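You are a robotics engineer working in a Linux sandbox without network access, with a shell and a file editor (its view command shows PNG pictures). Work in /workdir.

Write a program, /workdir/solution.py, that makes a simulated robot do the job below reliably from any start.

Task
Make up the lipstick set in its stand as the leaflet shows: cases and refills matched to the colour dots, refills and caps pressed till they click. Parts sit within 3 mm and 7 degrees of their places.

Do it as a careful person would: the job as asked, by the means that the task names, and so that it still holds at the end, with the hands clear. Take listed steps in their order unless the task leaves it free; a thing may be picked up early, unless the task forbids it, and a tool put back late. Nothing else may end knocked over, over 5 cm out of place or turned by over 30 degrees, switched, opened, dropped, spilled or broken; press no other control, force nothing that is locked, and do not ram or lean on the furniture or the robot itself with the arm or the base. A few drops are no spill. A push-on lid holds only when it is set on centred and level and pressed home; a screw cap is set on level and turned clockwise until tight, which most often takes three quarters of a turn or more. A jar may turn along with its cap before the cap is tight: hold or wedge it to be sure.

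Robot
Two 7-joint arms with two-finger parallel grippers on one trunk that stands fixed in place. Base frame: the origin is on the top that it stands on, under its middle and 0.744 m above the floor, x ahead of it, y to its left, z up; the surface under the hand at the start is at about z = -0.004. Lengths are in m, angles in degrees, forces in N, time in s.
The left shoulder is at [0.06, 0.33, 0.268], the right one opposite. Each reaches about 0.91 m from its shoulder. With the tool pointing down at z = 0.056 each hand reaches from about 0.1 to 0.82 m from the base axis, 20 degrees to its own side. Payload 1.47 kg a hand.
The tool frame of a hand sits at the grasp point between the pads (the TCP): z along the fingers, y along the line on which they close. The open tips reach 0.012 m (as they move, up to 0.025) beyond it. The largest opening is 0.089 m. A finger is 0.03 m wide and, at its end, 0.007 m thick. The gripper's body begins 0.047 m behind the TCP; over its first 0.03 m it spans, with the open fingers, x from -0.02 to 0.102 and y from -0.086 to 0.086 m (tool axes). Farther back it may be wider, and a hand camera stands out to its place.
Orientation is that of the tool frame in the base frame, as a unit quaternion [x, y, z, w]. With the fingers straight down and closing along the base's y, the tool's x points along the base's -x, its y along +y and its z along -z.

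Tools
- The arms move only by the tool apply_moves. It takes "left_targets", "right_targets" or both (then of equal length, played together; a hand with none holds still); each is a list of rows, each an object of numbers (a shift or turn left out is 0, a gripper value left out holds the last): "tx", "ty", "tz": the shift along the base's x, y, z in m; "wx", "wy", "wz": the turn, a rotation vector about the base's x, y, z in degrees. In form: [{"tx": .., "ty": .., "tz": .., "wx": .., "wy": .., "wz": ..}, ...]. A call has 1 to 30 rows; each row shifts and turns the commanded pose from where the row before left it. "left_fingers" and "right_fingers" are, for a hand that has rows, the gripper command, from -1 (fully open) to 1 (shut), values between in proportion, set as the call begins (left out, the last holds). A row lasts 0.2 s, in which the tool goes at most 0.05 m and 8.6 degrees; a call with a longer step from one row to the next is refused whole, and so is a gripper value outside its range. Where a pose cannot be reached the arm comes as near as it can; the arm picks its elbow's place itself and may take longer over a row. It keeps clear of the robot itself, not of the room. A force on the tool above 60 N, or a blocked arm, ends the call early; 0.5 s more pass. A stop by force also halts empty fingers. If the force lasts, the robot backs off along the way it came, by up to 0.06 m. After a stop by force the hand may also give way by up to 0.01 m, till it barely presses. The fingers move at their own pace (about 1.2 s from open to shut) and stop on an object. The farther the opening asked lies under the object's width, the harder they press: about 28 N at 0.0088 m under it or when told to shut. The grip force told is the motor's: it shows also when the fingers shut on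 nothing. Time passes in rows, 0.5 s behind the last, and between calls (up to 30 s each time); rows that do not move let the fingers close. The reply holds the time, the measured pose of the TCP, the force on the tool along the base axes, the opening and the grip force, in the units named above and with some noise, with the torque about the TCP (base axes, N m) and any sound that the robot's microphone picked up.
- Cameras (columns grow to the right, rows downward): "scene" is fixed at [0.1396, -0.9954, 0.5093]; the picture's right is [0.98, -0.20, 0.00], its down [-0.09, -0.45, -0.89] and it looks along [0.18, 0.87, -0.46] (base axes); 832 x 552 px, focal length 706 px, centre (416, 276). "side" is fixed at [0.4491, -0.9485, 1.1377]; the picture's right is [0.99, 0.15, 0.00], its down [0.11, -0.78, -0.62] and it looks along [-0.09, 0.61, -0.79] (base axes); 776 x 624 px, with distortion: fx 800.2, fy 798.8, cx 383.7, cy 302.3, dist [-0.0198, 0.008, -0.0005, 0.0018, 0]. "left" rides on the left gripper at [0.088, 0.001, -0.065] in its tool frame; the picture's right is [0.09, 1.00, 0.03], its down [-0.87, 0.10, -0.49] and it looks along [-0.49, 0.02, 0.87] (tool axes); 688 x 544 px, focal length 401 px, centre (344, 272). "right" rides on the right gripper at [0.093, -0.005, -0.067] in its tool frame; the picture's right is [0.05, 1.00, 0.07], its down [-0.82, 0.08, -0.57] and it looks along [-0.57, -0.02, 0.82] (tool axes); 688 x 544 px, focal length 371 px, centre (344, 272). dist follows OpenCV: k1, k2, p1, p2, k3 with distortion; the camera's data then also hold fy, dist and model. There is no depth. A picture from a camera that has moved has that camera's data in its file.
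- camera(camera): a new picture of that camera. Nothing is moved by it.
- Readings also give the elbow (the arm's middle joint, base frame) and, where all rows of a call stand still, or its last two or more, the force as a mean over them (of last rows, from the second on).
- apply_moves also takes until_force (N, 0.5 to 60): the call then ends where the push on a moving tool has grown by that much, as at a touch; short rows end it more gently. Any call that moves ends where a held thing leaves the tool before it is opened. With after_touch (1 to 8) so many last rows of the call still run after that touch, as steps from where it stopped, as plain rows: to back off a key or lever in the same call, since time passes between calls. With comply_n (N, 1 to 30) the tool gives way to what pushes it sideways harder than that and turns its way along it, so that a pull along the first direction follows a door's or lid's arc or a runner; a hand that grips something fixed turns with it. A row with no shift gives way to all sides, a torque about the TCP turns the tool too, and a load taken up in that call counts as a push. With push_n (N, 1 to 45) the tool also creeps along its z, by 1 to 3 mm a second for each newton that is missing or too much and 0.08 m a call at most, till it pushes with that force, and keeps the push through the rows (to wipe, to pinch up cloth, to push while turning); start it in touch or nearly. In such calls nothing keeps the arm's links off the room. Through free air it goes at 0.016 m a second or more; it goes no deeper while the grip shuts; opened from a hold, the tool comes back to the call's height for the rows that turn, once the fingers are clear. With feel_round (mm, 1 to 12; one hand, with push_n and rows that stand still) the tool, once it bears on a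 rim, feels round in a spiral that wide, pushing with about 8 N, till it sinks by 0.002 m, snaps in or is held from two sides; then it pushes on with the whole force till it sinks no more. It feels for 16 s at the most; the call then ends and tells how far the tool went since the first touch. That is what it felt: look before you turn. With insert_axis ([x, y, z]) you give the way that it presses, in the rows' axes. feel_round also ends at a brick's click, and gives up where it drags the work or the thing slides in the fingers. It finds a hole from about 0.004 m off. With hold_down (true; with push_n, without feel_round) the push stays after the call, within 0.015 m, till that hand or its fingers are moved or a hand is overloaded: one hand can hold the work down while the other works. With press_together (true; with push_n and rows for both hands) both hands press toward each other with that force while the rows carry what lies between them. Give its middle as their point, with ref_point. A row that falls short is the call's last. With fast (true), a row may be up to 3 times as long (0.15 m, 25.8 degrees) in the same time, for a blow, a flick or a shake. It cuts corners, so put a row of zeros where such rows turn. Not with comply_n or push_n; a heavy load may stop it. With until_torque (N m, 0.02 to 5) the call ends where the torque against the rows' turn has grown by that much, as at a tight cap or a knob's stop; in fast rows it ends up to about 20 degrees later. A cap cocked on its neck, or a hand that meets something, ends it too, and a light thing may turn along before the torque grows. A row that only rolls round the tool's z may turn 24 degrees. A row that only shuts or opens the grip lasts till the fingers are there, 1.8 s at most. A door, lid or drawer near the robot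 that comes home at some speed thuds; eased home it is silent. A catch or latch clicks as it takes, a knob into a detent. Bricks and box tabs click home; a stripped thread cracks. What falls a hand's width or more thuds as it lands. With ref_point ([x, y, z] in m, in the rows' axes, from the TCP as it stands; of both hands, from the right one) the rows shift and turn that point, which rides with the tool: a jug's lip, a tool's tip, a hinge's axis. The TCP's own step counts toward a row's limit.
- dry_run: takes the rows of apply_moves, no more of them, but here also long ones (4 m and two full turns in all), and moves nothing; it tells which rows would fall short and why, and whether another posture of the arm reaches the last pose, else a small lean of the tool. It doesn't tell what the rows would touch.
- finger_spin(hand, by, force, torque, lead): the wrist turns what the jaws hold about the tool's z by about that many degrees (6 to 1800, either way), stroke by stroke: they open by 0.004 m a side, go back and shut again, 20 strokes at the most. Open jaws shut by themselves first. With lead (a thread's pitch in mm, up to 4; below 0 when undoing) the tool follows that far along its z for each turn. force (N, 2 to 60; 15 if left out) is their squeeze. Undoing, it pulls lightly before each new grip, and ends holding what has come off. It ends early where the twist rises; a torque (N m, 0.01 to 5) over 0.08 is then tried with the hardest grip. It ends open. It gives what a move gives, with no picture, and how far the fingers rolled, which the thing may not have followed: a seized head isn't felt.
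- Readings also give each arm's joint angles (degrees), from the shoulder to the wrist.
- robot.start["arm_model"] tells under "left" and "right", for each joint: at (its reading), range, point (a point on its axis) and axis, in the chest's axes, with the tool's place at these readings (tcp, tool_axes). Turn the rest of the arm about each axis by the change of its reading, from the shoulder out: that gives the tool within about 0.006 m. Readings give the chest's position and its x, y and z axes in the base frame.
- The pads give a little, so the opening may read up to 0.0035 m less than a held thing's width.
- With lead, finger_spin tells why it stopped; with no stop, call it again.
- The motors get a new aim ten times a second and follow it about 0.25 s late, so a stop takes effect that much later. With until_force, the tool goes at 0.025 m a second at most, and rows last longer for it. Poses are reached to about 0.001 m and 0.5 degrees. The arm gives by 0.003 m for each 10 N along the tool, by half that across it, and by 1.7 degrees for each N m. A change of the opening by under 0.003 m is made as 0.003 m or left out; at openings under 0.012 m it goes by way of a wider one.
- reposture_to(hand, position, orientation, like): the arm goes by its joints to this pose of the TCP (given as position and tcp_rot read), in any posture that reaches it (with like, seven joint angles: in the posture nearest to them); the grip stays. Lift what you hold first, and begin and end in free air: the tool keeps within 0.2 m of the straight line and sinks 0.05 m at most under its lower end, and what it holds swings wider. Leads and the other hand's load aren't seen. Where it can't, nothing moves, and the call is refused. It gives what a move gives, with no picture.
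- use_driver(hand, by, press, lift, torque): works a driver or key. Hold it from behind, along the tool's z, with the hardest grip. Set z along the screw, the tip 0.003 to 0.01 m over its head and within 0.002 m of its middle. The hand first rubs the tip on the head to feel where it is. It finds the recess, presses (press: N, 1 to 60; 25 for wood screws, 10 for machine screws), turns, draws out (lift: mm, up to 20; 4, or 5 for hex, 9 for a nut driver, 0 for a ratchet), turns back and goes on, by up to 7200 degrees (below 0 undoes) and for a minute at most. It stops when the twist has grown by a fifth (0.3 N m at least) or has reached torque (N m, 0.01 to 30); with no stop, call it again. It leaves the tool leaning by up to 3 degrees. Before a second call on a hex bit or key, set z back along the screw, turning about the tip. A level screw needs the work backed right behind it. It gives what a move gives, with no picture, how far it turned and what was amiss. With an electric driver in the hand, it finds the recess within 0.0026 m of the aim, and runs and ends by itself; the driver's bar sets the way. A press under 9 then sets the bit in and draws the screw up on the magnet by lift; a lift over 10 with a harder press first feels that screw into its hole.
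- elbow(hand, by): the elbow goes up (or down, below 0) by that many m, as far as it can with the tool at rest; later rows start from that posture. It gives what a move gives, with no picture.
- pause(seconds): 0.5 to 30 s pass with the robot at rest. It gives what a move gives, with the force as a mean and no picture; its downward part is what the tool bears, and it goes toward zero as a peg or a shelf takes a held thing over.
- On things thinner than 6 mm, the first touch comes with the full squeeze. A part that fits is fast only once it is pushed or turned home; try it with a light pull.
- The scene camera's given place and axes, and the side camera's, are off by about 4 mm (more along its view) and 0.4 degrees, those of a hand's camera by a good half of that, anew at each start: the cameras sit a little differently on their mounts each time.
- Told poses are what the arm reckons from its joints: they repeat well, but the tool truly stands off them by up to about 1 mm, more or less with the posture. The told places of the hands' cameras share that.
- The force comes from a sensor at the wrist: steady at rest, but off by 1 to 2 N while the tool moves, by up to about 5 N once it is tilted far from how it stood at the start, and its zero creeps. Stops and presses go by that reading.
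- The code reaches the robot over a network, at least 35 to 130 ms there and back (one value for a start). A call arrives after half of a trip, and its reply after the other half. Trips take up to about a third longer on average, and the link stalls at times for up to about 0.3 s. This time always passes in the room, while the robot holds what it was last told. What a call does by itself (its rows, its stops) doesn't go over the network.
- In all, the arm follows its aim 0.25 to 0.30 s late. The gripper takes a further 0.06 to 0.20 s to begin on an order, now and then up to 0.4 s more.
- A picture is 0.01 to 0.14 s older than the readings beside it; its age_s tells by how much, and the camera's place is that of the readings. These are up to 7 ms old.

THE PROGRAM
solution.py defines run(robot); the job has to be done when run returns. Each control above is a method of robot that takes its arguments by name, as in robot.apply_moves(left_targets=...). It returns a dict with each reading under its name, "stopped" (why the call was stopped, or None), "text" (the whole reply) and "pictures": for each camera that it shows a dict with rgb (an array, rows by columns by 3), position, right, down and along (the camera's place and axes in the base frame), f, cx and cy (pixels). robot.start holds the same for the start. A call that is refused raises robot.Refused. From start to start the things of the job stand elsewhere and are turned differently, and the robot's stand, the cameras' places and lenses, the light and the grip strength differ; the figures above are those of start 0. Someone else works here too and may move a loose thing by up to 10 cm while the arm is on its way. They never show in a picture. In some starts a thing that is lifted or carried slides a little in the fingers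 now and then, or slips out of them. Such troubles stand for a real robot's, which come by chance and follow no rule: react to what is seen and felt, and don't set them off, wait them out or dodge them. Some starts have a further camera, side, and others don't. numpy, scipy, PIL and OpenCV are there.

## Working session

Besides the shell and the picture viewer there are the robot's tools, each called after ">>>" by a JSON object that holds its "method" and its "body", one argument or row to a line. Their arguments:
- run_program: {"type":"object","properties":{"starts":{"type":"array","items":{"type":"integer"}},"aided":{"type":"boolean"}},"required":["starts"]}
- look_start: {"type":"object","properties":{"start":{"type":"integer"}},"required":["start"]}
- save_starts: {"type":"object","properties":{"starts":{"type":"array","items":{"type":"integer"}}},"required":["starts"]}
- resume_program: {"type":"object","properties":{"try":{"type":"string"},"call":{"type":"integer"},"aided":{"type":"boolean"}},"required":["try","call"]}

Start 0 reads:
clock: 0.0
left_position: [0.3737, 0.1167, 0.342]
left_tcp_rot: [0.001, 1.0, -0.001, 0.001]
left_contact_force: [0.0, 0.0, 0.0]
left_moment: [0.0, 0.0, 0.0]
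left_grip_width: 0.0888
left_gripper_force: 0.3
left_joint angles: [51.1, -19.9, -13.9, 117.6, -4.7, 81.8, -141.4]
left_elbow: [0.037, 0.378, 0.561]
right_position: [0.3507, -0.1739, 0.3348]
right_tcp_rot: [0.0, 1.0, 0.0, 0.0]
right_contact_force: [0.0, 0.0, 0.0]
right_moment: [0.0, 0.0, 0.0]
right_grip_width: 0.0888
right_gripper_force: 0.0
right_joint angles: [61.2, -32.6, -24.3, 126.1, -12.9, 84.3, -138.3]
right_elbow: [0.0221, -0.443, 0.5411]
chest position: [0.0, -0.0001, 0.2681]
chest axes: [[1.0, 0.0, 0.0], [0.0, 1.0, 0.0], [0.0, 0.0, 1.0]]
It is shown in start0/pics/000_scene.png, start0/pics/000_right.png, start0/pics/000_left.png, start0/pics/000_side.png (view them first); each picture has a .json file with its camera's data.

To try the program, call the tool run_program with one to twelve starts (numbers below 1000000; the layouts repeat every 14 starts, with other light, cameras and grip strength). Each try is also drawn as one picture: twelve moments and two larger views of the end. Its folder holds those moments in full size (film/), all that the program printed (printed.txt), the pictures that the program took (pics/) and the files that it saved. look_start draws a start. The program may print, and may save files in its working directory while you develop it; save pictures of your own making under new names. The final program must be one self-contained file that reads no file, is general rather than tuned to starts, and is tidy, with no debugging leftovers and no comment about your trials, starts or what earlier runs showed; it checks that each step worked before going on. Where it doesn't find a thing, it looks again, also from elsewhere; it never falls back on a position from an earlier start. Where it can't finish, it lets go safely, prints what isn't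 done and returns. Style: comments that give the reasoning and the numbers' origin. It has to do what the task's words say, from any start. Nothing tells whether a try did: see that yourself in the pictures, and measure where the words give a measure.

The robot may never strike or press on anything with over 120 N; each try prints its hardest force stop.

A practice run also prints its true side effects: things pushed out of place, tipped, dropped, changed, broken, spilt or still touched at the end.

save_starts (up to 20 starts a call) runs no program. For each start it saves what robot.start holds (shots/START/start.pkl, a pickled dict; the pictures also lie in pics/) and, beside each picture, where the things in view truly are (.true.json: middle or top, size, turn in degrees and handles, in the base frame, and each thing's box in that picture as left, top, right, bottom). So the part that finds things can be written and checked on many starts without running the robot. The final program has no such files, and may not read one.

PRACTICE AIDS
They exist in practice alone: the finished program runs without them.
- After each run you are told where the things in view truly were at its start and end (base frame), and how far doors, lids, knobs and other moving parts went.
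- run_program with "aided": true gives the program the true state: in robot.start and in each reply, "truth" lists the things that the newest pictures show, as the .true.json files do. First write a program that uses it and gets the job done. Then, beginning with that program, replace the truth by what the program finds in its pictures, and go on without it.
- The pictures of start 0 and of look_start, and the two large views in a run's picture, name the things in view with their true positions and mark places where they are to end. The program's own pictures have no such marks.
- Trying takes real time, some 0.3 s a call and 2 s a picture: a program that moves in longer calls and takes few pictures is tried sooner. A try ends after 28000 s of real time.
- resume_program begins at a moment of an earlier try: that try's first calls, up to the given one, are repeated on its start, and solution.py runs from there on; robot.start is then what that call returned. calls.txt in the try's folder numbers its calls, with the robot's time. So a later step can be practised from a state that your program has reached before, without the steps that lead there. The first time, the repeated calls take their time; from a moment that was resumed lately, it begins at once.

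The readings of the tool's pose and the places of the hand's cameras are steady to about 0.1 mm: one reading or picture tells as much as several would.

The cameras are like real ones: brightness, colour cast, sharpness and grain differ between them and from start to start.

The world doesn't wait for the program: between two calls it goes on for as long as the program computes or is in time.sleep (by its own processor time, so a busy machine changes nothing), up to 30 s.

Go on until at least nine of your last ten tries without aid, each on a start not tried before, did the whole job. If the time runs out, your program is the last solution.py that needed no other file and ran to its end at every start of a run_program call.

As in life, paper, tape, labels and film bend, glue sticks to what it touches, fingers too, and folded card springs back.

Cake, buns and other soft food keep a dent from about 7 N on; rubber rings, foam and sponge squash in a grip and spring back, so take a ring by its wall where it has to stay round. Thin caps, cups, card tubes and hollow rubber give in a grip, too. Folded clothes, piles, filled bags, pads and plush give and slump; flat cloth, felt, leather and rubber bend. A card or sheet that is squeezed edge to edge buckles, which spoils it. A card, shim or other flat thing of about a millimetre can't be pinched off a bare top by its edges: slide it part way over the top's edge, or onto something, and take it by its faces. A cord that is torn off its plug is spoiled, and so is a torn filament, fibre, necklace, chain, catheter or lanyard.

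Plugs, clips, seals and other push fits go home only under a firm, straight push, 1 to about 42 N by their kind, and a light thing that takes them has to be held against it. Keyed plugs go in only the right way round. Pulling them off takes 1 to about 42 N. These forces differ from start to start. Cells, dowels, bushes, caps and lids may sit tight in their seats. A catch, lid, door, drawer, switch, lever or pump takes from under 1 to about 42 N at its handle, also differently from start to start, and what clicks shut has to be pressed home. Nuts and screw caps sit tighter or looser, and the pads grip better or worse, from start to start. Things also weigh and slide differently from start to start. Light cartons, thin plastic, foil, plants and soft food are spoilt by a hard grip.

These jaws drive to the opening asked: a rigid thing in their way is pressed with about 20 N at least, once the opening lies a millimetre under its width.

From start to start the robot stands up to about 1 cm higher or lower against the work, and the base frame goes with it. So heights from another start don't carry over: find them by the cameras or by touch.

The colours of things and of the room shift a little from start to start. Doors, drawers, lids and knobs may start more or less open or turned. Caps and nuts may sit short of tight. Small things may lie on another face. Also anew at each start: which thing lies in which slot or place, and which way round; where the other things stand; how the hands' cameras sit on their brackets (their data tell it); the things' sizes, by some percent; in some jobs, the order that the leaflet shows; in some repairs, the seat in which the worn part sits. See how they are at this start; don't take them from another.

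```bash
cd /workdir; ls -laR . | head -50; cat start0/pics/*.json; nproc; free -g; python3 -c "import cv2, scipy, numpy; print(cv2.__version__, scipy.__version__, numpy.__version__)"
```

```text
.:
total 16
drwxr-xr-x  4 agent agent 4096 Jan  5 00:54 .
drwxr-xr-x 22 root  root  4096 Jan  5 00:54 ..
drwxr-xr-x  2 agent agent 4096 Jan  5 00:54 pics
drwxr-xr-x  3 agent agent 4096 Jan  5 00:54 start0

./pics:
total 8
drwxr-xr-x 2 agent agent 4096 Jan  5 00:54 .
drwxr-xr-x 4 agent agent 4096 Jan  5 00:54 ..

./start0:
total 12
drwxr-xr-x 3 agent agent 4096 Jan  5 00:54 .
drwxr-xr-x 4 agent agent 4096 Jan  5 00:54 ..
drwxr-xr-x 2 agent agent 4096 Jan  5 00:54 pics

./start0/pics:
total 2136
drwxr-xr-x 2 agent agent   4096 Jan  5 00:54 .
drwxr-xr-x 3 agent agent   4096 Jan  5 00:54 ..
-rw-r--r-- 1 agent agent    198 Jan  1  1970 000_left.json
-rw-r--r-- 1 agent agent 441077 Jan  1  1970 000_left.png
-rw-r--r-- 1 agent agent    198 Jan  1  1970 000_right.json
-rw-r--r-- 1 agent agent 576813 Jan  1  1970 000_right.png
-rw-r--r-- 1 agent agent    199 Jan  1  1970 000_scene.json
-rw-r--r-- 1 agent agent 557302 Jan  1  1970 000_scene.png
-rw-r--r-- 1 agent agent    276 Jan  1  1970 000_side.json
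-rw-r--r-- 1 agent agent 580331 Jan  1  1970 000_side.png
{"position": [0.2851, 0.1171, 0.4058], "right": [-0.093, 0.9953, -0.0283], "down": [0.8658, 0.0948, 0.4913], "along": [0.4917, 0.0212, -0.8705], "f": 401.0, "cx": 344.0, "cy": 272.0, "age_s": 0.041}{"position": [0.2585, -0.1781, 0.4012], "right": [-0.0526, 0.9964, -0.066], "down": [0.818, 0.0808, 0.5695], "along": [0.5728, -0.024, -0.8194], "f": 370.9, "cx": 344.0, "cy": 272.0, "age_s": 0.027}{"position": [0.1396, -0.9954, 0.5093], "right": [0.9793, -0.2022, 0.0], "down": [-0.0929, -0.4499, -0.8882], "along": [0.1796, 0.8699, -0.4594], "f": 706.5, "cx": 416.0, "cy": 276.0, "age_s": 0.031}{"position": [0.4491, -0.9485, 1.1377], "right": [0.9893, 0.1458, 0.0], "down": [0.1149, -0.7793, -0.6161], "along": [-0.0898, 0.6095, -0.7877], "f": 800.2, "cx": 383.7, "cy": 302.3, "fy": 798.8, "dist": [-0.0198, 0.008, -0.0005, 0.0018, 0], "model": "radial", "age_s": 0.021}2
               total        used        free      shared  buff/cache   available
Mem:               3           0           3           0           0           3
Swap:              0           0           0
4.12.0 1.16.1 2.3.5
```

View /workdir/start0/pics/000_scene.png

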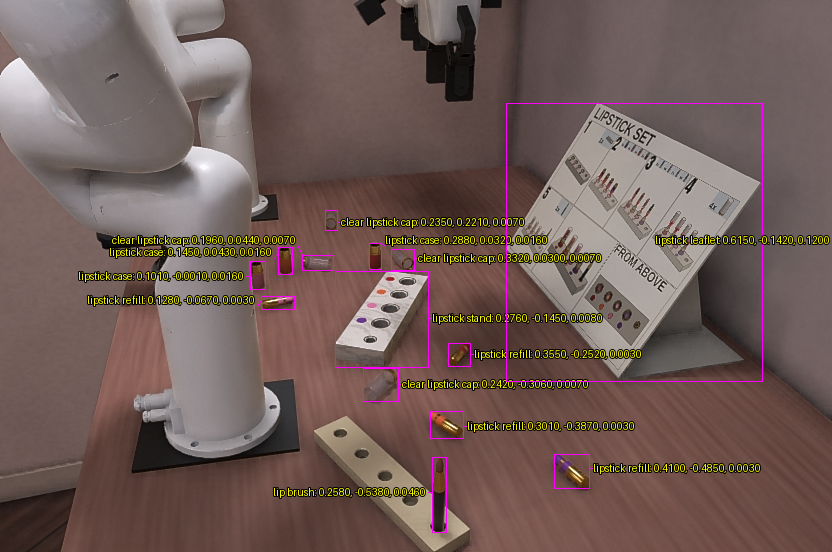

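View /workdir/start0/pics/000_right.png

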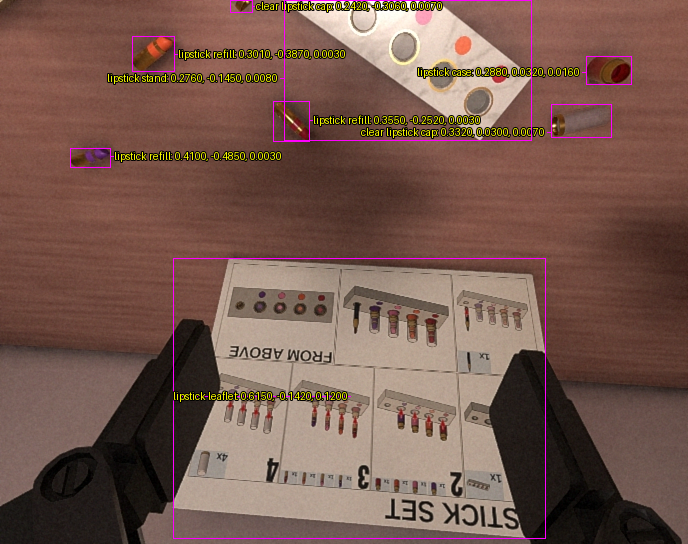

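View /workdir/start0/pics/000_left.png

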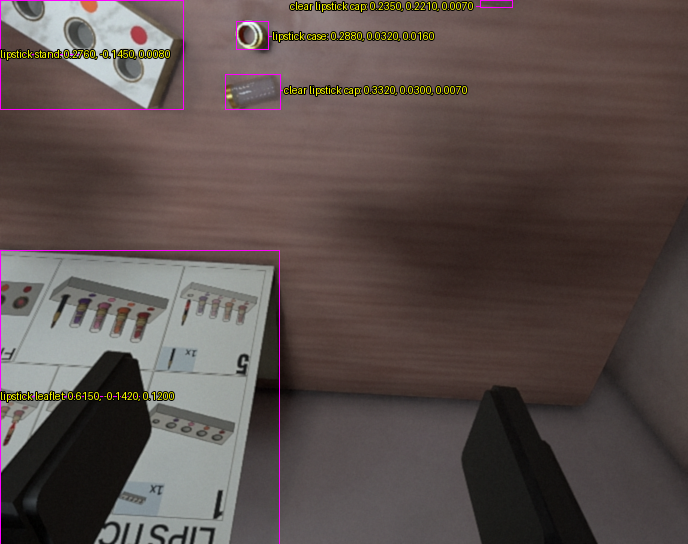

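View /workdir/start0/pics/000_side.png

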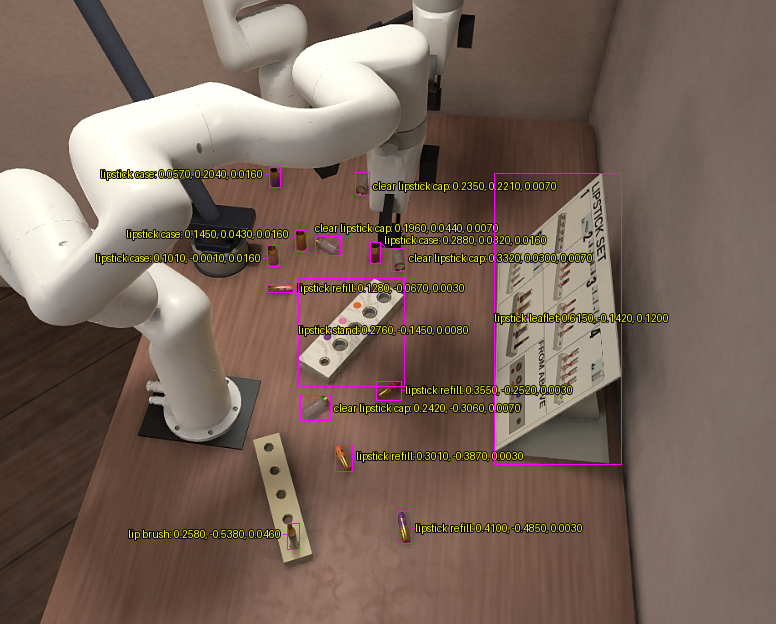

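>>> {"method": "save_starts", "body": {
  "starts": [0,1,2,3,4,5,6,7,8,9,10,11,12,13]
}}

```text
shots/0: start.pkl, pics/000_scene.true.json, pics/000_right.true.json, pics/000_left.true.json, pics/000_side.true.json
shots/1: start.pkl, pics/000_scene.true.json, pics/000_right.true.json, pics/000_left.true.json, pics/000_side.true.json
shots/2: start.pkl, pics/000_scene.true.json, pics/000_right.true.json, pics/000_left.true.json, pics/000_side.true.json
shots/3: start.pkl, pics/000_scene.true.json, pics/000_right.true.json, pics/000_left.true.json, pics/000_side.true.json
shots/4: start.pkl, pics/000_scene.true.json, pics/000_right.true.json, pics/000_left.true.json, pics/000_side.true.json
shots/5: start.pkl, pics/000_scene.true.json, pics/000_right.true.json, pics/000_left.true.json, pics/000_side.true.json
shots/6: start.pkl, pics/000_scene.true.json, pics/000_right.true.json, pics/000_left.true.json, pics/000_side.true.json
shots/7: start.pkl, pics/000_scene.true.json, pics/000_right.true.json, pics/000_left.true.json, pics/000_side.true.json
shots/8: start.pkl, pics/000_scene.true.json, pics/000_right.true.json, pics/000_left.true.json, pics/000_side.true.json
shots/9: start.pkl, pics/000_scene.true.json, pics/000_right.true.json, pics/000_left.true.json, pics/000_side.true.json
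shots/10: start.pkl, pics/000_scene.true.json, pics/000_right.true.json, pics/000_left.true.json, pics/000_side.true.json
shots/11: start.pkl, pics/000_scene.true.json, pics/000_right.true.json, pics/000_left.true.json, pics/000_side.true.json
shots/12: start.pkl, pics/000_scene.true.json, pics/000_right.true.json, pics/000_left.true.json, pics/000_side.true.json
shots/13: start.pkl, pics/000_scene.true.json, pics/000_right.true.json, pics/000_left.true.json, pics/000_side.true.json
```

```bash
cd /workdir; ls -R shots | head -40; cat shots/0/pics/*scene.true.json
```

```text
shots:
0
1
10
11
12
13
2
3
4
5
6
7
8
9

shots/0:
pics
start.pkl

shots/0/pics:
000_left.json
000_left.png
000_left.true.json
000_right.json
000_right.png
000_right.true.json
000_scene.json
000_scene.png
000_scene.true.json
000_side.json
000_side.png
000_side.true.json

shots/1:
pics
start.pkl

shots/1/pics:
000_left.json
{"time_s": 0.0, "things": [{"name": "lipstick case", "centre": [0.288, 0.032, 0.016], "size": [0.02, 0.02, 0.039], "yaw": -119.0, "tilt": 0, "foot_top_z": [-0.004, 0.036], "box": [369, 243, 381, 269]}, {"name": "lipstick case", "centre": [0.145, 0.043, 0.016], "size": [0.02, 0.02, 0.039], "yaw": 52.0, "tilt": 0, "foot_top_z": [-0.004, 0.036], "box": [278, 247, 292, 274]}, {"name": "lipstick case", "centre": [0.101, -0.001, 0.016], "size": [0.02, 0.02, 0.039], "yaw": -143.0, "tilt": 0, "foot_top_z": [-0.004, 0.036], "box": [250, 261, 265, 289]}, {"name": "lipstick case", "centre": [0.057, 0.204, 0.016], "size": [0.02, 0.02, 0.039], "yaw": -54.0, "tilt": 0, "foot_top_z": [-0.004, 0.036]}, {"name": "lip brush", "centre": [0.258, -0.538, 0.046], "size": [0.011, 0.011, 0.09], "yaw": 173.0, "tilt": 0, "foot_top_z": [0.001, 0.091], "box": [432, 457, 446, 532]}, {"name": "lipstick refill",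 "centre": [0.355, -0.252, 0.003], "size": [0.013, 0.013, 0.045], "yaw": 49.0, "tilt": 90, "foot_top_z": [-0.004, 0.009], "box": [448, 343, 470, 366]}, {"name": "clear lipstick cap", "centre": [0.242, -0.306, 0.007], "size": [0.021, 0.021, 0.045], "yaw": -134.0, "tilt": 90, "foot_top_z": [-0.004, 0.017], "box": [363, 368, 398, 401]}, {"name": "lipstick refill", "centre": [0.301, -0.387, 0.003], "size": [0.013, 0.013, 0.045], "yaw": 124.0, "tilt": 90, "foot_top_z": [-0.004, 0.009], "box": [430, 411, 463, 438]}, {"name": "clear lipstick cap", "centre": [0.332, 0.03, 0.007], "size": [0.021, 0.021, 0.045], "yaw": 108.0, "tilt": 90, "foot_top_z": [-0.004, 0.017], "box": [391, 249, 414, 270]}, {"name": "lipstick refill", "centre": [0.128, -0.067, 0.003], "size": [0.013, 0.013, 0.045], "yaw": 11.0, "tilt": 90, "foot_top_z": [-0.004, 0.009], "box": [261, 296, 294, 309]}, {"name": "clear lipstick cap", "centre": [0.196, 0.044, 0.007], "size": [0.021, 0.021, 0.045], "yaw": -28.0, "tilt": 90, "foot_top_z": [-0.004, 0.017], "box": [302, 255, 333, 270]}, {"name": "lipstick refill", "centre": [0.41, -0.485, 0.003], "size": [0.013, 0.013, 0.045], "yaw": 111.0, "tilt": 90, "foot_top_z": [-0.004, 0.009], "box": [554, 454, 589, 488]}, {"name": "clear lipstick cap", "centre": [0.235, 0.221, 0.007], "size": [0.021, 0.021, 0.045], "yaw": 83.0, "tilt": 90, "foot_top_z": [-0.004, 0.017], "box": [325, 210, 337, 230]}, {"name": "lipstick stand", "centre": [0.276, -0.145, 0.008], "size": [0.216, 0.066, 0.024], "yaw": -118.0, "tilt": 0, "foot_top_z": [-0.004, 0.021], "box": [335, 271, 428, 367]}, {"name": "lipstick leaflet", "centre": [0.615, -0.142, 0.12], "size": [0.391, 0.18, 0.247], "yaw": -88.0, "tilt": 0, "foot_top_z": [-0.004, 0.244], "box": [506, 103, 762, 381]}]}
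```

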